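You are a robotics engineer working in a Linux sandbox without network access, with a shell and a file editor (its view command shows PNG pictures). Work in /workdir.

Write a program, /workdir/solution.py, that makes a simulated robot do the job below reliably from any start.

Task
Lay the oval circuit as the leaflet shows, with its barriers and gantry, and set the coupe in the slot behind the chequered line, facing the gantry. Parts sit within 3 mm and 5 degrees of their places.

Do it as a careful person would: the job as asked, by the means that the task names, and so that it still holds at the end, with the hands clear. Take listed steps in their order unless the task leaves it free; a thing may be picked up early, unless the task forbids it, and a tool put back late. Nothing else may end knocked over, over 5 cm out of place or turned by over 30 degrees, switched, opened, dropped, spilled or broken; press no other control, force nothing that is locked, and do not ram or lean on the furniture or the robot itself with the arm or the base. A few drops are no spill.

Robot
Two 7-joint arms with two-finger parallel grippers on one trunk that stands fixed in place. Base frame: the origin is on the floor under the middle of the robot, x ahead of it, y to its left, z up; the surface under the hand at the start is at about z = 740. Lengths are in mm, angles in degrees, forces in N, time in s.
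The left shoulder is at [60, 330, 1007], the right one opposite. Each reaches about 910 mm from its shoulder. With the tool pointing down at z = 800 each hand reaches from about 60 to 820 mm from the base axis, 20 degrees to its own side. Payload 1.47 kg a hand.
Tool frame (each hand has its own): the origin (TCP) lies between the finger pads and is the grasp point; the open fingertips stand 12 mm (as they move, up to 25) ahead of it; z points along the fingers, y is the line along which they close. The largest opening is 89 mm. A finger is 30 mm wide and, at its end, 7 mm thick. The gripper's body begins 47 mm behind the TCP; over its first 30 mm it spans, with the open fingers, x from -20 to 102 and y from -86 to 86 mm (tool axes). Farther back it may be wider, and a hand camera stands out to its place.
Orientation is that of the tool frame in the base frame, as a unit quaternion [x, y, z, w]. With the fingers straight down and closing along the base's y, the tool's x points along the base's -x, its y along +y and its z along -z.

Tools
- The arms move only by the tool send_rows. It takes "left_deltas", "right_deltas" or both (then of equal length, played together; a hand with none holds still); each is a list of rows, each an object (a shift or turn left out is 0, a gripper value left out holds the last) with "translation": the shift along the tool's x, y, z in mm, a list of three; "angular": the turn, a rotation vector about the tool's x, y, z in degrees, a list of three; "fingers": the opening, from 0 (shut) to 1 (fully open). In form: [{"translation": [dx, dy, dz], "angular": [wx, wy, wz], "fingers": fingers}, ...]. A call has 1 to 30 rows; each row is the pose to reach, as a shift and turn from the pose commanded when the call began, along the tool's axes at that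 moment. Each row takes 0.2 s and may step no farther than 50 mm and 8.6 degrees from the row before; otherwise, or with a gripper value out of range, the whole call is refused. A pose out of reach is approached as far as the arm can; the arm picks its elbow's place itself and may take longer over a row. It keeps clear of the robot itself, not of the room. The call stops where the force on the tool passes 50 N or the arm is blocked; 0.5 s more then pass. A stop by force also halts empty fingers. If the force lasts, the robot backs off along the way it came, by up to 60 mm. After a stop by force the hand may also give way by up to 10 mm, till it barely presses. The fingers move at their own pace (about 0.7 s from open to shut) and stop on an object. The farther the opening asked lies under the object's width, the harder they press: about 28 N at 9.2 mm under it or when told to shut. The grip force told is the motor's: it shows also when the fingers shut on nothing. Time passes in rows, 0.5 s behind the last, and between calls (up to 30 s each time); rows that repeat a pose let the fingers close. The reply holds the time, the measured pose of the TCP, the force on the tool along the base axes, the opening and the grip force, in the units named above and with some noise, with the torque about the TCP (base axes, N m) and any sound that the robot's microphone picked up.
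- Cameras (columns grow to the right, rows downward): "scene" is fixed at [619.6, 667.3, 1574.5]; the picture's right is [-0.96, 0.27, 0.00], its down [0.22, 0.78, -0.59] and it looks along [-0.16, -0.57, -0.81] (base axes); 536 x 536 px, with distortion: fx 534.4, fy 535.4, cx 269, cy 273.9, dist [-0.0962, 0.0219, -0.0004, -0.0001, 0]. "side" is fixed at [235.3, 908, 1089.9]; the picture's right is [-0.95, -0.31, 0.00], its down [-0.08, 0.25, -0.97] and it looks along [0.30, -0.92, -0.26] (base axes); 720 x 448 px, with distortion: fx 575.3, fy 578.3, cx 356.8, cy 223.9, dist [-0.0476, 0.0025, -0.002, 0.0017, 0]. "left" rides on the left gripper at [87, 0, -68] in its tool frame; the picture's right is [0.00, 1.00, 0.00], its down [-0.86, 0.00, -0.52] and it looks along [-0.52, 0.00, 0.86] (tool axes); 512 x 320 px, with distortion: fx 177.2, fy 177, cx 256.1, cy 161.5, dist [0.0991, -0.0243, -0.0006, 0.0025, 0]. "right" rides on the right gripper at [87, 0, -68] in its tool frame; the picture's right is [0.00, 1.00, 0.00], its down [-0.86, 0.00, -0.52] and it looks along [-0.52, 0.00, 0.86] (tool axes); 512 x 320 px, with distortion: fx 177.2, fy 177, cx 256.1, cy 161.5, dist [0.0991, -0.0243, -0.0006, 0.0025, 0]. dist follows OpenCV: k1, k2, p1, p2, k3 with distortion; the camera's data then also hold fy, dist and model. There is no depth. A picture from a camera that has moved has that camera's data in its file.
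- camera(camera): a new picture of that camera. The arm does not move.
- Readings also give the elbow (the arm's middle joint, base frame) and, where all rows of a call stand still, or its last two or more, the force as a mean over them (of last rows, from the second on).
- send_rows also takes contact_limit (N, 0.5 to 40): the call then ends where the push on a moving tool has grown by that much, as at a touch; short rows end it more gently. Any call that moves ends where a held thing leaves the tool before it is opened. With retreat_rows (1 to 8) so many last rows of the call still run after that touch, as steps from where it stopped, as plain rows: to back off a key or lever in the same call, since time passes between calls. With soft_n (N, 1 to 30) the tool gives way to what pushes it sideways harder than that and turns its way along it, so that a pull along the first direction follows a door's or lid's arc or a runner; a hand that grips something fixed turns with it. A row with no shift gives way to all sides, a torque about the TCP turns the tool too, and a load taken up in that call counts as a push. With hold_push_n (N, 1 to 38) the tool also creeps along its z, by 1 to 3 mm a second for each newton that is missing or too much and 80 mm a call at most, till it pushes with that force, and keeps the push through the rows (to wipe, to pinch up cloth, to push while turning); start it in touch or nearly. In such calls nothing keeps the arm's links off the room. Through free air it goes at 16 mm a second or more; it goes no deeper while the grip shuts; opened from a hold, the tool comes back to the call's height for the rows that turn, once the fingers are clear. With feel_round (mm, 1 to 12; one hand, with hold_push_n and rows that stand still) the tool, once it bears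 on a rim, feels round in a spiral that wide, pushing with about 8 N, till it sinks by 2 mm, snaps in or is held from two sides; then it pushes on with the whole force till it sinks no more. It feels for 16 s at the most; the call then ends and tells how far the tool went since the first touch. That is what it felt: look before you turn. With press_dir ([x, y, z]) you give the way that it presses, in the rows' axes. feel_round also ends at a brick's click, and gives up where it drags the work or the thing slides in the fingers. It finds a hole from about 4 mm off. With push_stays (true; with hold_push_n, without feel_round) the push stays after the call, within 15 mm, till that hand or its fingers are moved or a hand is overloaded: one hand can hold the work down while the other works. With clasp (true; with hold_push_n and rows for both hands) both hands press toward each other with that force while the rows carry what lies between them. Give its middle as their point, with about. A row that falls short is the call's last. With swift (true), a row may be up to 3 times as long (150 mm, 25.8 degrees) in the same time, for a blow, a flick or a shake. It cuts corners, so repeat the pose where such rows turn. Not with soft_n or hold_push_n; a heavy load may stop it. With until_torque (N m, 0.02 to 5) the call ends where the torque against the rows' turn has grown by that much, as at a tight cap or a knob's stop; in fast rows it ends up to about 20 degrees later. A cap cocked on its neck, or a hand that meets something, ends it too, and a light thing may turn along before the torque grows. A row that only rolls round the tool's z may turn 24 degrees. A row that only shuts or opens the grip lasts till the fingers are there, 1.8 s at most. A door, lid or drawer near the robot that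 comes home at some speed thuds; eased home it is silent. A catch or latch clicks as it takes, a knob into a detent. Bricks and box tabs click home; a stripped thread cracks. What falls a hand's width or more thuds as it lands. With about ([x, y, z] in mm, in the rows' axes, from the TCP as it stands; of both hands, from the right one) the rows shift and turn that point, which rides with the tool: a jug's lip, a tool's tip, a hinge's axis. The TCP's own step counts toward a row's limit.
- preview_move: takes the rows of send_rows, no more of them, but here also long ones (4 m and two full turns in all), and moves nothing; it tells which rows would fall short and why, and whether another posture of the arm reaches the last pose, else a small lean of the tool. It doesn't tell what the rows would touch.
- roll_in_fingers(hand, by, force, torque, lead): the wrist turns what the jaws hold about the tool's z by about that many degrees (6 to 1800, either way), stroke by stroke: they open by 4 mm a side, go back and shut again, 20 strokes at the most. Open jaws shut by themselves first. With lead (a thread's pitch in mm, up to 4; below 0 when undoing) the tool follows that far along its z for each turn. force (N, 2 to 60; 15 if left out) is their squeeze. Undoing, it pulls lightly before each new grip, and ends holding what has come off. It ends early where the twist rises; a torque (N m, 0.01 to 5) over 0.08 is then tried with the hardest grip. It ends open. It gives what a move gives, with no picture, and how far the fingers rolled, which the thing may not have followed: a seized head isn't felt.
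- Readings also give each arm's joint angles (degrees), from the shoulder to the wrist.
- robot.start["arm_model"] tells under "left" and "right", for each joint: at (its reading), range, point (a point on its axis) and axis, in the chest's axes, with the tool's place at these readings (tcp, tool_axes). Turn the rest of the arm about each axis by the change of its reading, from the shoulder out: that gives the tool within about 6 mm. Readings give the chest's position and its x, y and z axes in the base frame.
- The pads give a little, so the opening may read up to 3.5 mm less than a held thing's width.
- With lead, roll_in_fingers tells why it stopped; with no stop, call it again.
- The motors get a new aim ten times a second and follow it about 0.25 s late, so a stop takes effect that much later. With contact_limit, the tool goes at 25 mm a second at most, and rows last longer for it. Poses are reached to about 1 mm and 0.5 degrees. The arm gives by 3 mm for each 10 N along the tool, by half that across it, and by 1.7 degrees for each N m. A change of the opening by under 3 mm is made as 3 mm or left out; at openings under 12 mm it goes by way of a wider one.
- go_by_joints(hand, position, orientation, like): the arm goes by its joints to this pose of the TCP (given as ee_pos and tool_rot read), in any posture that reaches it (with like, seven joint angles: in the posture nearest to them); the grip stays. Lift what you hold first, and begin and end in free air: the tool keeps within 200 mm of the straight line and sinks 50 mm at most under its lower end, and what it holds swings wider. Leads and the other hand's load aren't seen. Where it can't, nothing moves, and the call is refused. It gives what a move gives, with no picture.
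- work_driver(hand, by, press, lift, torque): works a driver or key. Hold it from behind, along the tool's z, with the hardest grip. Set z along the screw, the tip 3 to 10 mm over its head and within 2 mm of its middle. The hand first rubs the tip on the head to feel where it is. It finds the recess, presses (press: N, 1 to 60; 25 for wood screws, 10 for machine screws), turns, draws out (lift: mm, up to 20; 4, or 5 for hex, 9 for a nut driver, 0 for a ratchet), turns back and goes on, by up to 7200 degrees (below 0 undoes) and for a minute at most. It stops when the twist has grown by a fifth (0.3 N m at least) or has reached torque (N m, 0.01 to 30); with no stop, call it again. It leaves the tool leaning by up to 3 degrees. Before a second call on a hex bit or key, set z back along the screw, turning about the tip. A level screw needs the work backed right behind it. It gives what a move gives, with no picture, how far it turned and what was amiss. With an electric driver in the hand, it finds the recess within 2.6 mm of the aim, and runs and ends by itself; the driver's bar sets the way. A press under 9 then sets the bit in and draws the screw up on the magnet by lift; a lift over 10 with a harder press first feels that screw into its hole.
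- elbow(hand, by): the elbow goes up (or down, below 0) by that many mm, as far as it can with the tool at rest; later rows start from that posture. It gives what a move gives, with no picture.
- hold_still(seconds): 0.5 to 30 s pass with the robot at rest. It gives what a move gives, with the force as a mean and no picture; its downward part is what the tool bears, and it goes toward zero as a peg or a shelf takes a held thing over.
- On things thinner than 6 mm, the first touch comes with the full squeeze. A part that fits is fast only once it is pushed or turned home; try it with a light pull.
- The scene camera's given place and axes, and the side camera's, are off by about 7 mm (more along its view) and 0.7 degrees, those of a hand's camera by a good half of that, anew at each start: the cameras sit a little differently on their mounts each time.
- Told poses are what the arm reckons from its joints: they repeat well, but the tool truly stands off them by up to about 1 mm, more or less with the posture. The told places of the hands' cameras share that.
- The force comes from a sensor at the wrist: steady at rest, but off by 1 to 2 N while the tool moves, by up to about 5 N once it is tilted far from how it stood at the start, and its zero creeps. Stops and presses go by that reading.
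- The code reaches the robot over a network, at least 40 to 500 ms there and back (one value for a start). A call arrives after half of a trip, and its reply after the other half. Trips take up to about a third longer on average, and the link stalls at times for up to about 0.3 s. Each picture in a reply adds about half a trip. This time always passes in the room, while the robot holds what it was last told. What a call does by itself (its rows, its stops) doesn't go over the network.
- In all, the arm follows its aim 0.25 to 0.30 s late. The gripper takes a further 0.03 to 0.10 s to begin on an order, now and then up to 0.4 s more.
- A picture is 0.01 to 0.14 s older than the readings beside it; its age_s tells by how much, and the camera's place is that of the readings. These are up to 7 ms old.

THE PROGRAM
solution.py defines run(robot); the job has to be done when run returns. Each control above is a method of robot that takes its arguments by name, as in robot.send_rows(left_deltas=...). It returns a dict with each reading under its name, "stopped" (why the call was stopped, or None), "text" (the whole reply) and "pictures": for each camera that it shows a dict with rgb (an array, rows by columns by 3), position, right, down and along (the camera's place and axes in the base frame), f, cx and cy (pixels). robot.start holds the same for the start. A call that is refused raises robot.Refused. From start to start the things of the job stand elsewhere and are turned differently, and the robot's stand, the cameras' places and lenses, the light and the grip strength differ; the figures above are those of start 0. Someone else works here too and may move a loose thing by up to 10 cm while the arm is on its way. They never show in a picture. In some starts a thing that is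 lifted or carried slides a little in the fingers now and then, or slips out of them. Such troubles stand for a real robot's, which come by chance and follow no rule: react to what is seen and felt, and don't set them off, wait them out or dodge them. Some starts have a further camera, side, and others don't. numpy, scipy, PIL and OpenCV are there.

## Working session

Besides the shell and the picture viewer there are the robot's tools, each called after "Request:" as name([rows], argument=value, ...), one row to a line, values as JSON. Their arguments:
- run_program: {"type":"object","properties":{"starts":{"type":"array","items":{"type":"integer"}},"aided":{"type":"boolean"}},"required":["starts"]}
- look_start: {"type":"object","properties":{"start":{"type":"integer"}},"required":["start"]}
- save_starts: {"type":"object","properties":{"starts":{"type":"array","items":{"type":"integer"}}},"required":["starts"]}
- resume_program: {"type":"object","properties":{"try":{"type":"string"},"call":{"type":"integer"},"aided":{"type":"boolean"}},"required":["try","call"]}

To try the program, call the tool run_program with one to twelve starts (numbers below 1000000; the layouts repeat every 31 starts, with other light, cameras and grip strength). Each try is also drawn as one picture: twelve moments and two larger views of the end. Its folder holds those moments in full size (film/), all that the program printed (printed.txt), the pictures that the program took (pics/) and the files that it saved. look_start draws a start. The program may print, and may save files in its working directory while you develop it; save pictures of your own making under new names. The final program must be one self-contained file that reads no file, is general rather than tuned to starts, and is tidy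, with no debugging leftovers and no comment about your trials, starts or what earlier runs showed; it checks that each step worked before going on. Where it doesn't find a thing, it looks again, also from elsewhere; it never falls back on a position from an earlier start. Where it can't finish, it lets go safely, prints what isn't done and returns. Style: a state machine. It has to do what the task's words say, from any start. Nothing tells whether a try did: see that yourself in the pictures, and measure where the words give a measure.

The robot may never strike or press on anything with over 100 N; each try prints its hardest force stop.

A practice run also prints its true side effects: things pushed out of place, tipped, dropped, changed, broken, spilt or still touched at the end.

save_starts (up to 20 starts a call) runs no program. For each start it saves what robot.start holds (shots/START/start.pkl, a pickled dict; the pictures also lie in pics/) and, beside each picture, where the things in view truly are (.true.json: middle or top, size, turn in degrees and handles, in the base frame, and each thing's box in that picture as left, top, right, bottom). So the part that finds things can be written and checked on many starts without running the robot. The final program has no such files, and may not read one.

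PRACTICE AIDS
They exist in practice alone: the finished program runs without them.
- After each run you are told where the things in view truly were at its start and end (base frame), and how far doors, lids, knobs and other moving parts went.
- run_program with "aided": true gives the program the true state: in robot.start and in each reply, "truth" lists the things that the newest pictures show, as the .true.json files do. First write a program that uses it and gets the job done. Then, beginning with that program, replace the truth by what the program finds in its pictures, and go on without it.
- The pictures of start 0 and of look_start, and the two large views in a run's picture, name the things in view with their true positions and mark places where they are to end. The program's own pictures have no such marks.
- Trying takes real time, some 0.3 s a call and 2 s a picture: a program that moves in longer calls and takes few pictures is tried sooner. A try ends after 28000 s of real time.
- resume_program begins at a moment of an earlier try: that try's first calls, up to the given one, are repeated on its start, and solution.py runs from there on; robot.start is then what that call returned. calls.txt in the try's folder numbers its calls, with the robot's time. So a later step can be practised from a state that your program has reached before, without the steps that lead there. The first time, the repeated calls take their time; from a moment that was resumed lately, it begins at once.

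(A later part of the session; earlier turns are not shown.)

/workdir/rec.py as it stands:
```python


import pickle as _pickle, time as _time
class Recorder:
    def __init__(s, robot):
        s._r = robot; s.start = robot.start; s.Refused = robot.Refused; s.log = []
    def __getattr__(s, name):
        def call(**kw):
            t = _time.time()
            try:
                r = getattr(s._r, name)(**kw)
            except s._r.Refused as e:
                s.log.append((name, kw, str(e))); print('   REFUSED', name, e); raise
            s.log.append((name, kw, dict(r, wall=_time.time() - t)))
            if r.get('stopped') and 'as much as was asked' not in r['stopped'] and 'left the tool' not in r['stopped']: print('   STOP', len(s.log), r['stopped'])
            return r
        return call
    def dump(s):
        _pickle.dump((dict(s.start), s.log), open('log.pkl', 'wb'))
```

Request:
run_program(starts=[226,224,227,228,229,230,231,232,233,234,235,236], aided=true)

```text
start 226: the program ran to its end; ended at 586 s after 362 calls; force stops 0; side effects: none; picture: runs/027_start226/film.png
truly, at the start (base frame, mm): curved track piece middle [444.0, -122.0, 755.0], turned -66.0 degrees; crash barrier middle [708.0, -79.0, 754.0], turned 134.0 degrees; curved track piece middle [450.0, 445.0, 755.0], turned 93.0 degrees; crash barrier middle [731.0, 265.0, 754.0], turned -90.0 degrees; curved track piece middle [571.0, -241.0, 755.0], turned -90.0 degrees; crash barrier middle [731.0, -260.0, 754.0], turned -90.0 degrees; curved track piece middle [582.0, 484.0, 755.0], turned 97.0 degrees; crash barrier middle [731.0, 410.0, 754.0], turned -90.0 degrees; short track piece middle [521.0, 27.0, 751.0], turned 117.0 degrees;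 short track piece middle [665.0, -180.0, 751.0], turned -90.0 degrees; start gantry middle [679.0, 375.0, 774.0], turned 79.0 degrees; racing coupe middle [665.0, -291.0, 759.0], turned -90.0 degrees; circuit work board middle [590.0, 75.0, 745.0], turned -90.0 degrees; terminal track middle [682.0, 75.0, 758.0], turned -90.0 degrees
truly, at the end (base frame, mm): curved track piece middle [634.0, -42.0, 755.0], turned 45.0 degrees; crash barrier middle [655.0, -65.0, 764.0], turned 45.0 degrees; curved track piece middle [527.0, 193.0, 755.0], turned -135.0 degrees; crash barrier middle [656.0, 215.0, 764.0], turned 134.0 degrees; curved track piece middle [528.0, -43.0, 755.0], turned -45.0 degrees; crash barrier middle [506.0, -65.0, 764.0], turned -45.0 degrees; curved track piece middle [633.0, 194.0, 755.0], turned 134.0 degrees; crash barrier middle [506.0, 215.0, 764.0], turned -135.0 degrees; short track piece middle [496.0, 43.0, 751.0], turned 90.0 degrees; short track piece middle [496.0, 108.0, 751.0], turned -90.0 degrees; start gantry middle [665.0, 29.0, 784.0], turned 90.0 degrees; racing coupe middle [665.0, 87.0, 764.0], turned -90.0 degrees
The circuit is laid and the coupe is in its slot.

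start 224: the program ran to its end; ended at 544 s after 334 calls; force stops 0; side effects: none; picture: runs/027_start224/film.png
truly, at the start (base frame, mm): curved track piece middle [445.0, -356.0, 755.0], turned -115.0 degrees; crash barrier middle [667.0, -72.0, 754.0], turned -59.0 degrees; curved track piece middle [417.0, 440.0, 755.0], turned 88.0 degrees; crash barrier middle [680.0, 265.0, 754.0], turned -90.0 degrees; curved track piece middle [481.0, -26.0, 755.0], turned 106.0 degrees; crash barrier middle [681.0, -260.0, 754.0], turned -90.0 degrees; curved track piece middle [482.0, 182.0, 755.0], turned 117.0 degrees; crash barrier middle [689.0, 465.0, 754.0], turned -158.0 degrees; short track piece middle [545.0, 402.0, 751.0], turned -159.0 degrees; short track piece middle [585.0, -174.0, 751.0], turned -178.0 degrees; start gantry middle [615.0, 440.0, 774.0], turned 0.0 degrees; racing coupe middle [615.0, -291.0, 759.0], turned -90.0 degrees; circuit work board middle [540.0, 75.0, 745.0], turned -90.0 degrees; terminal track middle [632.0, 75.0, 758.0], turned -90.0 degrees
truly, at the end (base frame, mm): curved track piece middle [478.0, -43.0, 755.0], turned -45.0 degrees; crash barrier middle [606.0, -64.0, 764.0], turned 45.0 degrees; curved track piece middle [477.0, 193.0, 755.0], turned -134.0 degrees; crash barrier middle [605.0, 215.0, 764.0], turned 135.0 degrees; curved track piece middle [584.0, -42.0, 755.0], turned 45.0 degrees; crash barrier middle [456.0, -64.0, 764.0], turned -45.0 degrees; curved track piece middle [583.0, 194.0, 755.0], turned 135.0 degrees; crash barrier middle [456.0, 215.0, 764.0], turned -134.0 degrees; short track piece middle [446.0, 107.0, 751.0], turned -90.0 degrees; short track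 piece middle [446.0, 43.0, 751.0], turned -90.0 degrees; start gantry middle [616.0, 29.0, 784.0], turned -90.0 degrees; racing coupe middle [615.0, 88.0, 764.0], turned -90.0 degrees
The circuit is laid and the coupe is in its slot.

start 227: the program ran to its end; ended at 643 s after 402 calls; force stops 0; side effects: none; picture: runs/027_start227/film.png
truly, at the start (base frame, mm): curved track piece middle [558.0, 30.0, 755.0], turned 171.0 degrees; crash barrier middle [781.0, -65.0, 754.0], turned -90.0 degrees; curved track piece middle [573.0, 302.0, 755.0], turned -175.0 degrees; crash barrier middle [780.0, 315.0, 754.0], turned -90.0 degrees; curved track piece middle [675.0, -136.0, 755.0], turned 3.0 degrees; crash barrier middle [770.0, -242.0, 754.0], turned 100.0 degrees; curved track piece middle [502.0, 498.0, 755.0], turned -58.0 degrees; crash barrier middle [780.0, 460.0, 754.0], turned -90.0 degrees; short track piece middle [637.0, 171.0, 751.0], turned 103.0 degrees; short track piece middle [539.0, -296.0, 751.0], turned 93.0 degrees; start gantry middle [715.0, 490.0, 774.0], turned 0.0 degrees; racing coupe middle [697.0, -289.0, 757.0], turned -106.0 degrees
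truly, at the end (base frame, mm): curved track piece middle [683.0, 7.0, 755.0], turned 45.0 degrees; crash barrier middle [554.0, -15.0, 764.0], turned -45.0 degrees; curved track piece middle [682.0, 244.0, 755.0], turned 135.0 degrees; crash barrier middle [705.0, 265.0, 764.0], turned 135.0 degrees; curved track piece middle [576.0, 6.0, 755.0], turned -45.0 degrees; crash barrier middle [704.0, -15.0, 764.0], turned 45.0 degrees; curved track piece middle [576.0, 242.0, 755.0], turned -135.0 degrees; crash barrier middle [556.0, 265.0, 764.0], turned -134.0 degrees; short track piece middle [545.0, 157.0, 751.0], turned 90.0 degrees; short track piece middle [545.0, 92.0, 751.0], turned 90.0 degrees; start gantry middle [715.0, 78.0, 784.0], turned -90.0 degrees; racing coupe middle [715.0, 136.0, 764.0], turned -90.0 degrees
A coupe slipped out of the fingers.
The circuit is laid and the coupe is in its slot.

start 228: the program ran to its end; ended at 608 s after 363 calls; force stops 0; side effects: none; picture: runs/027_start228/film.png
truly, at the start (base frame, mm): curved track piece middle [375.0, -187.0, 755.0], turned -91.0 degrees; crash barrier middle [631.0, -165.0, 754.0], turned -90.0 degrees; curved track piece middle [475.0, 116.0, 755.0], turned -81.0 degrees; crash barrier middle [612.0, 233.0, 754.0], turned -123.0 degrees; curved track piece middle [471.0, -291.0, 755.0], turned -90.0 degrees; crash barrier middle [615.0, -332.0, 754.0], turned 90.0 degrees; curved track piece middle [471.0, 339.0, 755.0], turned -90.0 degrees; crash barrier middle [630.0, 360.0, 754.0], turned -90.0 degrees; short track piece middle [341.0, 382.0, 751.0], turned 93.0 degrees; short track piece middle [516.0, -135.0, 751.0], turned -72.0 degrees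; start gantry middle [551.0, 355.0, 774.0], turned 99.0 degrees; racing coupe middle [565.0, -341.0, 759.0], turned -90.0 degrees; circuit work board middle [490.0, 25.0, 745.0], turned -90.0 degrees; terminal track middle [582.0, 25.0, 758.0], turned -90.0 degrees
truly, at the end (base frame, mm): curved track piece middle [534.0, -92.0, 755.0], turned 45.0 degrees; crash barrier middle [406.0, -114.0, 764.0], turned -45.0 degrees; curved track piece middle [533.0, 144.0, 755.0], turned 135.0 degrees; crash barrier middle [555.0, 165.0, 764.0], turned 135.0 degrees; curved track piece middle [428.0, -94.0, 755.0], turned -45.0 degrees; crash barrier middle [555.0, -114.0, 764.0], turned 45.0 degrees; curved track piece middle [426.0, 143.0, 755.0], turned -135.0 degrees; crash barrier middle [405.0, 165.0, 764.0], turned -135.0 degrees; short track piece middle [395.0, 58.0, 751.0], turned 90.0 degrees; short track piece middle [395.0, -8.0, 751.0], turned -90.0 degrees; start gantry middle [565.0, -21.0, 784.0], turned 90.0 degrees; racing coupe middle [565.0, 37.0, 764.0], turned -89.0 degrees
A barrier slipped out of the fingers.
The circuit is laid and the coupe is in its slot.

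start 229: the program ran to its end; ended at 608 s after 387 calls; force stops 0; side effects: none; picture: runs/027_start229/film.png
truly, at the start (base frame, mm): curved track piece middle [440.0, -185.0, 755.0], turned -104.0 degrees; crash barrier middle [729.0, -21.0, 754.0], turned -73.0 degrees; curved track piece middle [525.0, 253.0, 755.0], turned -52.0 degrees; crash barrier middle [730.0, 315.0, 754.0], turned -90.0 degrees; curved track piece middle [605.0, -69.0, 755.0], turned 4.0 degrees; crash barrier middle [741.0, -274.0, 754.0], turned -105.0 degrees; curved track piece middle [571.0, 439.0, 755.0], turned -90.0 degrees; crash barrier middle [742.0, 443.0, 754.0], turned -49.0 degrees; short track piece middle [465.0, 503.0, 751.0], turned 149.0 degrees; short track piece middle [551.0, 111.0, 751.0], turned 88.0 degrees; start gantry middle [665.0, 490.0, 774.0], turned 0.0 degrees; racing coupe middle [671.0, -228.0, 759.0], turned 6.0 degrees; circuit work board middle [590.0, 125.0, 745.0], turned -90.0 degrees; terminal track middle [682.0, 125.0, 758.0], turned -90.0 degrees
truly, at the end (base frame, mm): curved track piece middle [528.0, 7.0, 755.0], turned -45.0 degrees; crash barrier middle [506.0, 264.0, 764.0], turned -135.0 degrees; curved track piece middle [633.0, 244.0, 755.0], turned 135.0 degrees; crash barrier middle [656.0, 265.0, 764.0], turned 135.0 degrees; curved track piece middle [634.0, 8.0, 755.0], turned 45.0 degrees; crash barrier middle [655.0, -14.0, 764.0], turned 45.0 degrees; curved track piece middle [527.0, 242.0, 755.0], turned -135.0 degrees; crash barrier middle [506.0, -15.0, 764.0], turned -45.0 degrees; short track piece middle [496.0, 157.0, 751.0], turned 90.0 degrees; short track piece middle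 [496.0, 92.0, 751.0], turned 90.0 degrees; start gantry middle [665.0, 79.0, 784.0], turned -90.0 degrees; racing coupe middle [665.0, 139.0, 764.0], turned -90.0 degrees
Setback with a coupe: it did not go in
Setback with a coupe: it did not go in
The circuit is laid and the coupe is in its slot.

start 230: the program ran to its end; ended at 746 s after 461 calls; force stops 0; side effects: none; picture: runs/027_start230/film.png
truly, at the start (base frame, mm): curved track piece middle [436.0, -219.0, 755.0], turned -104.0 degrees; crash barrier middle [708.0, -82.0, 754.0], turned 79.0 degrees; curved track piece middle [453.0, 462.0, 755.0], turned -100.0 degrees; crash barrier middle [731.0, 265.0, 754.0], turned -90.0 degrees; curved track piece middle [579.0, -270.0, 755.0], turned -75.0 degrees; crash barrier middle [731.0, -260.0, 754.0], turned -90.0 degrees; curved track piece middle [587.0, 408.0, 755.0], turned 86.0 degrees; crash barrier middle [731.0, 410.0, 754.0], turned -90.0 degrees; short track piece middle [525.0, 236.0, 751.0], turned -85.0 degrees; short track piece middle [518.0, 56.0, 751.0], turned 126.0 degrees; start gantry middle [680.0, 379.0, 774.0], turned -31.0 degrees; racing coupe middle [665.0, -291.0, 759.0], turned -90.0 degrees; circuit work board middle [590.0, 75.0, 745.0], turned -90.0 degrees; terminal track middle [682.0, 75.0, 758.0], turned -90.0 degrees
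truly, at the end (base frame, mm): curved track piece middle [528.0, -45.0, 755.0], turned -45.0 degrees; crash barrier middle [506.0, 214.0, 764.0], turned -135.0 degrees; curved track piece middle [527.0, 192.0, 755.0], turned -135.0 degrees; crash barrier middle [655.0, 214.0, 764.0], turned 135.0 degrees; curved track piece middle [634.0, -43.0, 755.0], turned 45.0 degrees; crash barrier middle [655.0, -65.0, 764.0], turned 45.0 degrees; curved track piece middle [633.0, 193.0, 755.0], turned 135.0 degrees; crash barrier middle [506.0, -66.0, 764.0], turned -45.0 degrees; short track piece middle [496.0, 42.0, 751.0], turned 90.0 degrees; short track piece middle [496.0, 108.0, 751.0], turned 90.0 degrees; start gantry middle [665.0, 29.0, 784.0], turned -90.0 degrees; racing coupe middle [665.0, 87.0, 764.0], turned -90.0 degrees
A short straight slipped out of the fingers.
A barrier slipped out of the fingers.
A barrier slipped out of the fingers.
The circuit is laid and the coupe is in its slot.

start 231: the program ran to its end; ended at 543 s after 343 calls; force stops 0; side effects: none; picture: runs/027_start231/film.png
truly, at the start (base frame, mm): curved track piece middle [486.0, 53.0, 755.0], turned -64.0 degrees; crash barrier middle [681.0, -115.0, 754.0], turned -90.0 degrees; curved track piece middle [412.0, 422.0, 755.0], turned 96.0 degrees; crash barrier middle [674.0, 216.0, 754.0], turned 75.0 degrees; curved track piece middle [437.0, -268.0, 755.0], turned 59.0 degrees; crash barrier middle [681.0, -260.0, 754.0], turned -90.0 degrees; curved track piece middle [521.0, 389.0, 755.0], turned -90.0 degrees; crash barrier middle [680.0, 410.0, 754.0], turned -90.0 degrees; short track piece middle [544.0, 217.0, 751.0], turned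 153.0 degrees; short track piece middle [519.0, -115.0, 751.0], turned -1.0 degrees; start gantry middle [611.0, 407.0, 774.0], turned -52.0 degrees; racing coupe middle [615.0, -291.0, 759.0], turned -90.0 degrees; circuit work board middle [540.0, 75.0, 745.0], turned -90.0 degrees; terminal track middle [632.0, 75.0, 758.0], turned -90.0 degrees
truly, at the end (base frame, mm): curved track piece middle [585.0, -42.0, 755.0], turned 45.0 degrees; crash barrier middle [456.0, 215.0, 764.0], turned -134.0 degrees; curved track piece middle [583.0, 194.0, 755.0], turned 135.0 degrees; crash barrier middle [606.0, -64.0, 764.0], turned 45.0 degrees; curved track piece middle [478.0, -43.0, 755.0], turned -45.0 degrees; crash barrier middle [456.0, -65.0, 764.0], turned -45.0 degrees; curved track piece middle [477.0, 193.0, 755.0], turned -135.0 degrees; crash barrier middle [605.0, 215.0, 764.0], turned 135.0 degrees; short track piece middle [446.0, 108.0, 751.0], turned 90.0 degrees; short track piece middle [445.0, 43.0, 751.0], turned 90.0 degrees; start gantry middle [615.0, 29.0, 784.0], turned -90.0 degrees; racing coupe middle [615.0, 87.0, 764.0], turned -89.0 degrees
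The circuit is laid and the coupe is in its slot.

start 232: the program ran to its end; ended at 615 s after 314 calls; force stops 0; side effects: none; picture: runs/027_start232/film.png
truly, at the start (base frame, mm): curved track piece middle [475.0, -391.0, 755.0], turned -90.0 degrees; crash barrier middle [711.0, -226.0, 754.0], turned -133.0 degrees; curved track piece middle [455.0, 311.0, 755.0], turned -90.0 degrees; crash barrier middle [731.0, 78.0, 754.0], turned -90.0 degrees; curved track piece middle [476.0, -138.0, 755.0], turned -158.0 degrees; crash barrier middle [728.0, -480.0, 754.0], turned -58.0 degrees; curved track piece middle [516.0, 105.0, 755.0], turned 133.0 degrees; crash barrier middle [735.0, 321.0, 754.0], turned -157.0 degrees; short track piece middle [749.0, 222.0, 751.0], turned -99.0 degrees; short track piece middle [574.0, -429.0, 751.0], turned -163.0 degrees; start gantry middle [665.0, 290.0, 774.0], turned 0.0 degrees; racing coupe middle [665.0, -441.0, 759.0], turned -90.0 degrees; circuit work board middle [590.0, -75.0, 745.0], turned -90.0 degrees; terminal track middle [682.0, -75.0, 758.0], turned -90.0 degrees
truly, at the end (base frame, mm): curved track piece middle [528.0, -194.0, 755.0], turned -45.0 degrees; crash barrier middle [655.0, -214.0, 764.0], turned 45.0 degrees; curved track piece middle [527.0, 43.0, 755.0], turned -135.0 degrees; crash barrier middle [506.0, 65.0, 764.0], turned -135.0 degrees; curved track piece middle [633.0, 44.0, 755.0], turned 135.0 degrees; crash barrier middle [505.0, -214.0, 764.0], turned -45.0 degrees; curved track piece middle [634.0, -192.0, 755.0], turned 45.0 degrees; crash barrier middle [656.0, 65.0, 764.0], turned 134.0 degrees; short track piece middle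 [496.0, -43.0, 751.0], turned -90.0 degrees; short track piece middle [496.0, -108.0, 751.0], turned -90.0 degrees; start gantry middle [665.0, -121.0, 784.0], turned -90.0 degrees; racing coupe middle [666.0, -63.0, 764.0], turned -90.0 degrees; circuit work board middle [590.0, -75.0, 745.0], turned -90.0 degrees
The circuit is laid and the coupe is in its slot.

start 233: the program ran to its end; ended at 578 s after 367 calls; force stops 0; side effects: none; picture: runs/027_start233/film.png
truly, at the start (base frame, mm): curved track piece middle [413.0, -451.0, 755.0], turned 44.0 degrees; crash barrier middle [681.0, -265.0, 754.0], turned -90.0 degrees; curved track piece middle [455.0, 246.0, 755.0], turned -17.0 degrees; crash barrier middle [680.0, 115.0, 754.0], turned -90.0 degrees; curved track piece middle [557.0, -333.0, 755.0], turned 86.0 degrees; crash barrier middle [693.0, -477.0, 754.0], turned -97.0 degrees; curved track piece middle [484.0, 34.0, 755.0], turned 91.0 degrees; crash barrier middle [674.0, 310.0, 754.0], turned -77.0 degrees; short track piece middle [581.0, 107.0, 751.0], turned -119.0 degrees; short track piece middle [398.0, -164.0, 751.0], turned 85.0 degrees; start gantry middle [615.0, 290.0, 774.0], turned 0.0 degrees; racing coupe middle [630.0, -502.0, 754.0], turned 62.0 degrees; circuit work board middle [540.0, -75.0, 745.0], turned -90.0 degrees
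truly, at the end (base frame, mm): curved track piece middle [478.0, -195.0, 755.0], turned -45.0 degrees; crash barrier middle [606.0, -215.0, 764.0], turned 45.0 degrees; curved track piece middle [477.0, 42.0, 755.0], turned -135.0 degrees; crash barrier middle [605.0, 64.0, 764.0], turned 135.0 degrees; curved track piece middle [585.0, -193.0, 755.0], turned 45.0 degrees; crash barrier middle [456.0, -216.0, 764.0], turned -45.0 degrees; curved track piece middle [583.0, 43.0, 755.0], turned 135.0 degrees; crash barrier middle [456.0, 64.0, 764.0], turned -134.0 degrees; short track piece middle [446.0, -43.0, 751.0], turned 90.0 degrees; short track piece middle [445.0, -109.0, 751.0], turned 90.0 degrees; start gantry middle [616.0, -121.0, 784.0], turned -89.0 degrees; racing coupe middle [615.0, -63.0, 764.0], turned -89.0 degrees; circuit work board middle [540.0, -75.0, 745.0], turned -90.0 degrees; terminal track middle [633.0, -75.0, 758.0], turned -90.0 degrees
The circuit is laid and the coupe is in its slot.

start 234: the program ran to its end; ended at 837 s after 474 calls; force stops 0; side effects: none; picture: runs/027_start234/film.png
truly, at the start (base frame, mm): curved track piece middle [495.0, -80.0, 755.0], turned 101.0 degrees; crash barrier middle [794.0, -127.0, 754.0], turned -162.0 degrees; curved track piece middle [491.0, 426.0, 755.0], turned -78.0 degrees; crash barrier middle [780.0, 315.0, 754.0], turned -90.0 degrees; curved track piece middle [558.0, -308.0, 755.0], turned -128.0 degrees; crash barrier middle [778.0, -272.0, 754.0], turned 83.0 degrees; curved track piece middle [621.0, 439.0, 755.0], turned -90.0 degrees; crash barrier middle [773.0, 474.0, 754.0], turned -64.0 degrees; short track piece middle [709.0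, 266.0, 751.0], turned 23.0 degrees; short track piece middle [694.0, -27.0, 751.0], turned 123.0 degrees; start gantry middle [715.0, 490.0, 774.0], turned 0.0 degrees; racing coupe middle [715.0, -241.0, 759.0], turned -90.0 degrees; circuit work board middle [640.0, 125.0, 745.0], turned -90.0 degrees; terminal track middle [732.0, 125.0, 758.0], turned -90.0 degrees
truly, at the end (base frame, mm): curved track piece middle [684.0, 7.0, 755.0], turned 45.0 degrees; crash barrier middle [555.0, -14.0, 764.0], turned -45.0 degrees; curved track piece middle [576.0, 243.0, 755.0], turned -135.0 degrees; crash barrier middle [706.0, 265.0, 764.0], turned 135.0 degrees; curved track piece middle [578.0, 7.0, 755.0], turned -45.0 degrees; crash barrier middle [705.0, -15.0, 764.0], turned 45.0 degrees; curved track piece middle [683.0, 244.0, 755.0], turned 135.0 degrees; crash barrier middle [556.0, 266.0, 764.0], turned -135.0 degrees; short track piece middle [545.0, 158.0, 751.0], turned 90.0 degrees; short track piece middle [545.0, 93.0, 751.0], turned 90.0 degrees; start gantry middle [715.0, 79.0, 784.0], turned -89.0 degrees; racing coupe middle [715.0, 139.0, 764.0], turned -89.0 degrees
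Setback with a barrier: it did not go in
The circuit is laid and the coupe is in its slot.

start 235: the program ran to its end; ended at 618 s after 392 calls; force stops 0; side effects: none; picture: runs/027_start235/film.png
truly, at the start (base frame, mm): curved track piece middle [340.0, -218.0, 755.0], turned -77.0 degrees; crash barrier middle [631.0, -215.0, 754.0], turned -90.0 degrees; curved track piece middle [364.0, 315.0, 755.0], turned -60.0 degrees; crash barrier middle [630.0, 165.0, 754.0], turned -90.0 degrees; curved track piece middle [471.0, -341.0, 755.0], turned -90.0 degrees; crash barrier middle [631.0, -360.0, 754.0], turned -90.0 degrees; curved track piece middle [437.0, -21.0, 755.0], turned 14.0 degrees; crash barrier middle [630.0, 310.0, 754.0], turned -90.0 degrees; short track piece middle [382.0, 139.0, 751.0], turned -123.0 degrees; short track piece middle [564.0, -207.0, 751.0], turned 13.0 degrees; start gantry middle [549.0, 294.0, 774.0], turned -167.0 degrees; racing coupe middle [562.0, -354.0, 759.0], turned -144.0 degrees; circuit work board middle [490.0, -25.0, 745.0], turned -90.0 degrees; terminal track middle [582.0, -25.0, 758.0], turned -90.0 degrees; circuit leaflet middle [791.0, 9.0, 873.0], turned -96.0 degrees
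truly, at the end (base frame, mm): curved track piece middle [427.0, -144.0, 755.0], turned -45.0 degrees; crash barrier middle [556.0, -164.0, 764.0], turned 45.0 degrees; curved track piece middle [533.0, 94.0, 755.0], turned 135.0 degrees; crash barrier middle [556.0, 115.0, 764.0], turned 135.0 degrees; curved track piece middle [426.0, 92.0, 755.0], turned -135.0 degrees; crash barrier middle [405.0, -165.0, 764.0], turned -45.0 degrees; curved track piece middle [535.0, -142.0, 755.0], turned 45.0 degrees; crash barrier middle [405.0, 114.0, 764.0], turned -135.0 degrees; short track piece middle [395.0, 7.0, 751.0], turned 90.0 degrees; short track piece middle [395.0, -58.0, 751.0], turned 90.0 degrees; start gantry middle [565.0, -71.0, 784.0], turned -90.0 degrees; racing coupe middle [565.0, -13.0, 764.0], turned -90.0 degrees; circuit work board middle [490.0, -25.0, 745.0], turned -90.0 degrees
Setback with a coupe: it did not go in
The circuit is laid and the coupe is in its slot.

start 236: the program ran to its end; ended at 583 s after 324 calls; force stops 0; side effects: none; picture: runs/027_start236/film.png
truly, at the start (base frame, mm): curved track piece middle [475.0, -341.0, 755.0], turned -90.0 degrees; crash barrier middle [731.0, -215.0, 754.0], turned -90.0 degrees; curved track piece middle [518.0, 343.0, 755.0], turned -103.0 degrees; crash barrier middle [730.0, 165.0, 754.0], turned -90.0 degrees; curved track piece middle [571.0, -341.0, 755.0], turned -90.0 degrees; crash barrier middle [747.0, -412.0, 754.0], turned 115.0 degrees; curved track piece middle [522.0, 100.0, 755.0], turned 77.0 degrees; crash barrier middle [730.0, 310.0, 754.0], turned -90.0 degrees; short track piece middle [644.0, 257.0, 751.0], turned -63.0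 degrees; short track piece middle [439.0, -185.0, 751.0], turned 62.0 degrees; start gantry middle [680.0, 360.0, 774.0], turned -21.0 degrees; racing coupe middle [665.0, -391.0, 759.0], turned -90.0 degrees; circuit work board middle [590.0, -25.0, 745.0], turned -90.0 degrees; terminal track middle [682.0, -25.0, 758.0], turned -90.0 degrees
truly, at the end (base frame, mm): curved track piece middle [527.0, 93.0, 755.0], turned -135.0 degrees; crash barrier middle [655.0, -164.0, 764.0], turned 45.0 degrees; curved track piece middle [633.0, 94.0, 755.0], turned 134.0 degrees; crash barrier middle [506.0, 115.0, 764.0], turned -135.0 degrees; curved track piece middle [527.0, -142.0, 755.0], turned -45.0 degrees; crash barrier middle [505.0, -163.0, 764.0], turned -45.0 degrees; curved track piece middle [634.0, -142.0, 755.0], turned 45.0 degrees; crash barrier middle [656.0, 115.0, 764.0], turned 134.0 degrees; short track piece middle [495.0, 8.0, 751.0], turned -90.0 degrees; short track piece middle [495.0, -56.0, 751.0], turned 90.0 degrees; start gantry middle [666.0, -70.0, 784.0], turned -90.0 degrees; racing coupe middle [665.0, -13.0, 764.0], turned -90.0 degrees
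The circuit is laid and the coupe is in its slot.
```

```bash
cd /workdir; python sm.py 027 | cut -c1-200; for s in 229 235; do echo $s; awk '/== .*coupe/{p=1} /inspect/{p=0} p' runs/027_start$s/trace.txt | grep -E "==|hold|load|pin|peck|seat|SETB|examine" | cut -c1-150; done; grep -h " pin " runs/02[3567]*/trace.txt | awk '{print $2,$4}' | sort -n | tr '\n' ';'
```

```text
224 calls 334 appr 13 pecks 15 slip 0 lose 1 setb 0 retry 0 divert 0 amiss 0 | OK  curvedtr d1.7 a0 t0; crashba d1.6 a0 t0
226 calls 362 appr 15 pecks 15 slip 0 lose 1 setb 0 retry 0 divert 0 amiss 0 | OK  curvedtr d1.7 a0 t0; curvedtr d1.3 a0 t0
227 calls 402 appr 14 pecks 26 slip 1 lose 1 setb 0 retry 1 divert 0 amiss 0 | OK  racingco d1.8 a0 t0; curvedtr d1.3 a0 t0
228 calls 363 appr 15 pecks 15 slip 1 lose 2 setb 0 retry 0 divert 0 amiss 0 | OK  crashba d1.6 a0 t0; curvedtr d1.1 a0 t0
229 calls 387 appr 15 pecks 16 slip 0 lose 0 setb 2 retry 2 divert 2 amiss 0 | OK  curvedtr d1.7 a0 t0; curvedtr d1.7 a0 t0
230 calls 461 appr 22 pecks 14 slip 3 lose 4 setb 0 retry 0 divert 0 amiss 0 | OK  curvedtr d1.7 a0 t0; crashba d1.6 a0 t0
231 calls 343 appr 14 pecks 13 slip 0 lose 0 setb 0 retry 0 divert 0 amiss 0 | OK  curvedtr d1.7 a0 t0; crashba d1.4 a0 t0
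232 calls 314 appr 12 pecks 14 slip 0 lose 0 setb 0 retry 0 divert 0 amiss 0 | OK  curvedtr d1.3 a0 t0; racingco d1.3 a0 t0
233 calls 367 appr 14 pecks 16 slip 0 lose 0 setb 0 retry 2 divert 0 amiss 0 | OK  curvedtr d1.7 a0 t0; crashba d1.6 a1 t0
234 calls 474 appr 16 pecks 31 slip 0 lose 0 setb 1 retry 2 divert 1 amiss 0 | OK  curvedtr d1.7 a0 t0; crashba d1.4 a0 t0
235 calls 392 appr 17 pecks 15 slip 0 lose 1 setb 1 retry 1 divert 1 amiss 0 | OK  crashba d1.4 a0 t0; curvedtr d1.3 a0 t0
236 calls 324 appr 12 pecks 16 slip 0 lose 0 setb 0 retry 0 divert 0 amiss 0 | OK  curvedtr d2.3 a0 t0; crashba d2.1 a0 t0
229
== 277 approach right coupe at [80.3 -352.7 4.98 6.37 0.36 0.12] -> [-125.0 -175.0 135.0] lean 0 open 51
    examine coupe 0.68 3998 [80.5 -352.7 5.00 6.32 0.00 -0.00] [0.22 -0.03 0.02 -0.12 -0.36 -0.05]
    hold 31.90 0.50 3150 [0.04 0.00 -0.47 0.00 0.20 -0.00] [-0.15 -0.32 -0.00 0.00 -0.00 0.14]
    examine coupe 0.72 3822 [-125.3 -175.5 1.16 135.2 -3.30 0.00] [0.04 0.95 1.16 0.01 -3.30 0.18]
== 295 approach left coupe at [-125.3 -175.5 1.16 135.2 -3.30 0.00] -> coupe lean 0 open 51
    examine coupe 0.61 4214 [-125.5 -175.3 1.15 135.0 -3.30 0.00] [0.22 -0.05 -0.02 -0.01 0.00 -0.17]
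    hold 31.90 0.47 3326 [-0.25 0.00 -0.60 0.00 0.25 0.00] [0.12 0.32 -0.00 -0.00 0.00 0.45]
    load 0.51 3345 [-0.63 0.03 0.58 0.04 0.31 0.03] px 0.15
    pin -2.14 -0.80 True
    peck [0.00 0.00] [-0.10 0.21 3.14] [-0.40 -0.19 -2.96] False 1.70
    seat [-0.16 0.42 2.65 -0.03 0.20 -0.29] [0.00 0.10 0.30] True
    SETBACK it did not go in
    examine coupe 0.66 4235 [-0.81 23.5 1.16 -89.6 -3.30 -0.00] [1.51 -0.19 1.16 0.00 -3.30 0.16]
== 324 approach left coupe at [-0.81 23.5 1.16 -89.6 -3.30 -0.00] -> coupe lean 0 open 51
    examine coupe 0.61 4390 [-0.80 23.4 1.16 -89.7 -3.30 0.00] [0.07 0.01 -0.01 -0.00 -0.00 -0.07]
    hold 31.90 0.50 3605 [0.23 -0.00 0.11 0.00 0.09 -0.00] [-0.06 -0.21 0.00 0.00 0.00 0.29]
    load 0.44 3675 [0.57 0.00 0.40 0.02 0.75 0.00] px 0.45
    pin -3.27 0.00 True
    peck [0.00 0.00] [0.10 0.14 3.03] [0.52 -0.06 -1.57] False 1.30
    seat [0.30 0.72 3.83 0.24 0.19 -0.23] [0.00 0.50 0.40] True
    SETBACK it did not go in
    examine coupe 0.60 4323 [-0.50 24.5 1.15 -90.2 -3.30 -0.00] [0.43 -0.20 1.15 -0.00 -3.30 -0.06]
== 351 approach left coupe at [-0.50 24.5 1.15 -90.2 -3.30 -0.00] -> coupe lean 8 open 51
    examine coupe 0.71 4424 [-0.51 24.5 1.16 -90.1 -3.30 -0.00] [0.01 -0.02 0.00 0.01 -0.00 0.11]
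    hold 31.90 0.46 3802 [0.14 -0.00 0.57 0.00 0.05 -0.00] [0.72 -0.36 -0.00 0.00 -0.00 -0.02]
    load 0.47 3784 [-0.14 0.04 -0.18 0.08 -0.14 -0.03] px 0.11
    pin -0.07 -0.60 True
    peck [0.00 0.00] [-0.50 0.09 3.01] [-0.40 0.59 -2.99] True -0.20
    seat [-0.26 0.30 1.28 -0.31 0.08 -0.41] [-0.20 0.30 -0.20] True
    examine coupe 0.64 4460 [75.5 14.1 10.0 -90.3 0.00 -0.00] [-0.76 0.00 0.00 -0.00 0.00 0.10]
235
== 322 approach right coupe at [72.8 -329.8 4.38 -144.0 -0.59 6.12] -> coupe lean 0 open 51
    examine coupe 0.63 4216 [71.8 -329.0 5.00 -144.0 -0.00 0.00] [0.34 -1.20 0.75 -6.12 0.60 0.02]
== 327 approach right coupe at [71.8 -329.0 5.00 -144.0 -0.00 0.00] -> coupe lean 0 open 51
    examine coupe 0.64 4239 [71.8 -329.1 5.00 -143.9 -0.00 0.00] [0.08 0.09 0.00 -0.00 0.00 0.05]
    hold 31.50 0.49 3418 [0.12 -0.00 -0.22 0.00 0.07 -0.00] [1.00 -0.87 -0.00 0.00 -0.00 0.95]
    load 0.50 3353 [-0.65 0.04 -0.79 0.43 -0.43 0.03] px 0.37
    pin 0.32 0.10 True
    peck [0.00 0.00] [-0.27 -0.46 2.74] [-0.27 -0.36 -1.66] True 0.20
    seat [0.04 -0.00 2.63 0.07 -0.34 0.19] [-0.30 0.20 0.40] True
    SETBACK it did not go in
    examine coupe 0.75 4041 [0.24 26.5 1.16 -89.2 -3.30 -0.00] [-1.18 0.08 1.16 0.02 -3.30 0.66]
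== 355 approach right coupe at [0.24 26.5 1.16 -89.2 -3.30 -0.00] -> coupe lean 0 open 51
    examine coupe 0.78 4058 [0.16 26.5 1.16 -89.1 -3.30 -0.00] [-0.00 -0.08 0.00 0.00 0.00 0.09]
    hold 32.00 0.58 3235 [-0.19 0.00 0.17 -0.00 -0.25 -0.00] [-0.10 0.41 -0.00 0.00 0.00 -0.08]
    load 0.58 3237 [-0.14 0.00 0.08 0.02 0.14 0.02] px 0.06
    pin -0.13 0.10 True
    peck [0.00 0.00] [0.27 -0.04 2.06] [0.27 -0.04 -2.64] False -0.60
    seat [-0.22 0.49 0.64 0.25 0.04 -0.25] [-0.10 0.00 0.00] True
    examine coupe 0.76 4126 [75.5 12.8 10.0 -90.1 -0.00 -0.00] [0.33 -0.15 0.00 -0.00 -0.00 0.17]
-3.42 False;-3.27 True;-2.27 True;-2.19 True;-2.14 True;-2.13 True;-1.90 True;-1.79 True;-1.67 True;-1.67 True;-1.64 True;-1.45 True;-1.25 True;-1.06 True;-0.92 True;-0.86 True;-0.86 True;-0.83 True;-0.80 True;-0.79 True;-0.72 True;-0.69 True;-0.67 True;-0.66 True;-0.64 True;-0.63 True;-0.63 True;-0.61 True;-0.59 True;-0.47 True;-0.47 True;-0.43 True;-0.38 True;-0.36 True;-0.25 True;-0.23 True;-0.13 True;-0.11 True;-0.10 True;-0.07 True;-0.03 True;0.06 True;0.32 True;0.58 True;0.84 True;0.96 True;
```

```bash
cd /workdir; n=$(grep -n SETBACK runs/027_start234/trace.txt | head -1 | cut -d: -f1); sed -n $((n-36)),$((n+50))p runs/027_start234/trace.txt | grep -v refresh | cut -c1-150
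```

```text
    host right short straight 0.97 9977 [0.57 -0.36 0.14] [-0.29 0.19 0.05]
202 choose
== 202 approach right barrier at [145.1 -398.4 0.01 82.5 0.00 0.00] -> far right barrier lean 18 open 21
    examine barrier 0.89 1362 [145.2 -398.5 -0.00 82.5 -0.00 -0.00] [-0.04 -0.10 -0.01 -0.00 -0.00 -0.04]
207 grasp
    hold 4.10 0.62 885 [-0.13 0.00 -1.81 -0.00 -0.11 -0.00] [-0.00 -1.10 1.62 0.00 -0.00 -2.73]
211 carry
    path 20 40.87
    load 0.69 855 [0.16 0.75 0.85 0.58 -1.68 0.59] px 1.51
    host far right curve 0.93 6947 [0.06 -0.07 -0.11] [0.12 -0.25 -0.21]
213 enter
    load 0.69 879 [-0.53 0.63 0.72 0.06 -0.58 0.79] px 1.10
    host far right curve 0.93 7611 [0.10 -0.02 0.03] [0.22 -0.26 -0.18]
    peck [0.00 0.00] [0.25 0.14 2.59] [0.81 0.38 0.10] True 1.30
    peck [-0.25 -0.25] [-0.73 -0.56 1.87] [0.00 -0.07 0.37] True 1.30
    peck [-0.50 0.50] [-1.02 0.67 1.88] [-0.59 0.56 -0.01] True 0.90
    peck [0.25 -1.00] [-0.07 -1.12 2.88] [0.49 -0.99 0.28] True 1.00
    peck [-0.75 -0.75] [-1.11 -0.92 1.90] [0.01 -0.57 0.11] False 2.70
    peck [0.25 1.25] [0.42 1.53 1.97] [1.02 1.64 0.08] True 1.00
    peck [-1.25 -0.25] [-1.57 -0.12 2.58] [-0.97 0.00 0.39] True 1.10
    peck [1.25 -0.25] [1.67 0.26 2.58] [2.30 0.24 0.08] True 0.90
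244 retry
245 enter
    load 0.65 869 [-0.27 0.63 0.63 0.09 -0.95 0.56] px 1.15
    host far right curve 0.94 7546 [-0.57 -0.02 -0.10] [-0.34 -0.28 -0.28]
    peck [0.00 0.00] [-0.57 -0.16 2.45] [-0.37 -0.76 0.25] True 1.30
    peck [0.25 0.25] [0.76 0.18 2.45] [1.19 0.86 0.35] True 1.00
    peck [-0.25 0.50] [-0.78 0.43 1.93] [-0.26 0.30 -0.35] True 1.40
    peck [0.75 -0.25] [0.36 0.08 2.15] [0.60 -0.05 0.14] True 1.20
    peck [-1.25 0.25] [-1.67 0.37 2.03] [-1.27 0.97 -0.07] True 0.90
    peck [0.00 1.25] [0.72 0.75 2.45] [1.01 1.17 0.05] True 0.90
    peck [0.75 -1.25] [0.37 -1.27 2.02] [0.67 -1.16 0.23] True 0.90
    peck [-1.00 -0.25] [-1.00 1.05 2.04] [-1.00 0.15 0.24] True 1.10
275 retry
    SETBACK it did not go in
276 divert
276 carry
    path 7 38.65
277 set_down
279 release
281 check
    examine barrier 0.95 1449 [98.7 -173.3 0.00 47.1 -0.00 -0.00] [-0.11 1.81 0.00 -0.00 -0.00 1.96]
284 review
301 choose
== 301 approach right barrier at [98.7 -173.3 0.00 47.1 -0.00 -0.00] -> far right barrier lean 10 open 21
    examine barrier 0.94 1486 [98.7 -173.3 0.00 47.1 -0.00 -0.00] [-0.03 0.02 0.00 0.00 -0.00 0.03]
306 grasp
    hold 3.60 0.89 841 [-0.34 0.00 0.11 -0.00 -0.02 -0.00] [0.17 0.35 0.00 0.00 0.00 -0.82]
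310 carry
    path 8 36.00
    load 0.75 855 [-0.62 -0.13 0.70 0.06 -0.03 -0.11] px 0.31
    host far right curve 0.93 7208 [0.06 -0.01 0.03] [-0.28 -0.29 -0.25]
312 enter
    load 0.70 857 [-0.55 -0.03 0.41 -0.18 0.31 0.18] px 0.15
    host far right curve 0.93 7933 [0.02 0.01 0.03] [-0.26 -0.28 -0.22]
    peck [0.00 0.00] [-0.14 -0.45 2.06] [0.16 -0.55 -3.14] False 0.40
316 press_home
    seat [-0.15 -0.59 -0.02 0.13 -0.16 -0.31] [0.30 -0.10 3.00] False
318 release
320 check
    examine barrier 0.91 1527 [70.3 -145.5 10.0 44.8 -0.00 0.00] [-0.14 0.19 0.00 0.00 -0.00 0.18]
    host far right curve 0.93 6395 [-0.09 0.10 -0.02] [-0.35 -0.19 -0.24]
323 choose
== 323 approach left barrier at [133.3 190.3 -0.00 -89.9 0.00 0.00] -> far left barrier lean 13 open 21
    examine barrier 0.95 1513 [133.2 190.3 -0.00 -90.0 0.00 0.00] [0.05 -0.13 0.00 -0.00 -0.00 -0.10]
328 grasp
    hold 3.60 0.93 777 [-0.00 0.00 -0.08 -0.00 -0.02 0.00] [0.00 -0.43 0.96 0.00 0.00 -0.55]
332 carry
    path 49 36.00
    load 0.80 771 [0.04 -0.19 0.70 0.22 0.80 0.30] px 0.74
    host far left curve 0.96 7025 [0.00 -0.51 -0.50] [-0.27 -0.60 -0.47]
335 enter
```

```bash
cd /workdir; ls; wc -l src/*.py; cat mk.sh fin.py
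```

```text
an1.py
base2.py
base_explore.py
build.sh
cal.py
cal5.pkl
cal7.pkl
cal7.py
core.py
d1.py
dev.py
dv.py
e.py
ed1.py
ex1.py
ex2.py
ex3.py
ex4.py
ex5.py
ex6.py
ex7.py
ex8.py
ex9.py
fin.py
final.py
final_v1.py
g1.py
g10.py
g2.py
g3.py
g4.py
g5.py
g6.py
g7.py
g8.py
g9.py
geo.py
h1.pkl
h1.py
head.txt
hold
kin.py
l1.py
leaf.py
m1.py
m2.py
m3.py
m4.py
mk.sh
mont.py
off.py
p1.py
p2.py
p3.py
pics
q1.py
q2.py
q3.py
q4.py
q5.py
rec.py
rp.py
rr.py
ruler.py
runs
shots
sm.py
solution.py
src
src_old1
src_old2
src_old3
src_old4
src_old5
src_old6
start0
survey.pkl
t1.py
t2.py
t3.py
t4.py
t5.py
tab.py
tr.sh
ts.sh
tt.py
tune.py
v
w1.py
w2.py
w3.py
w4.py
w5.py
w6.py
w7.py
w8.py
    72 src/a_geometry.py
   231 src/b_models.py
   199 src/c_vision.py
   139 src/d_mat.py
   219 src/e_finding.py
   259 src/f_arm.py
   377 src/g_planning.py
   594 src/h_job.py
  2090 total
#!/bin/bash
cd /workdir; ./build.sh; cat core.py rec.py dev.py $1 > solution.py; python -c "import ast;ast.parse(open('solution.py').read())"
import glob,re,ast,sys
parts=[open(f).read().strip('\n') for f in sorted(glob.glob('src/[a-y]_*.py'))]
s='\n\n\n'.join(parts)+'\n'
s=''.join(l for l in s.splitlines(True) if not l.rstrip().endswith('# dev'))
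s=s.replace(', show=None','')
head=open('head.txt').read()
s=head+s+'\n\ndef run(robot):\n    Job(robot).run()\n'
ast.parse(s); open(sys.argv[1] if len(sys.argv)>1 else 'solution.py','w').write(s)
```

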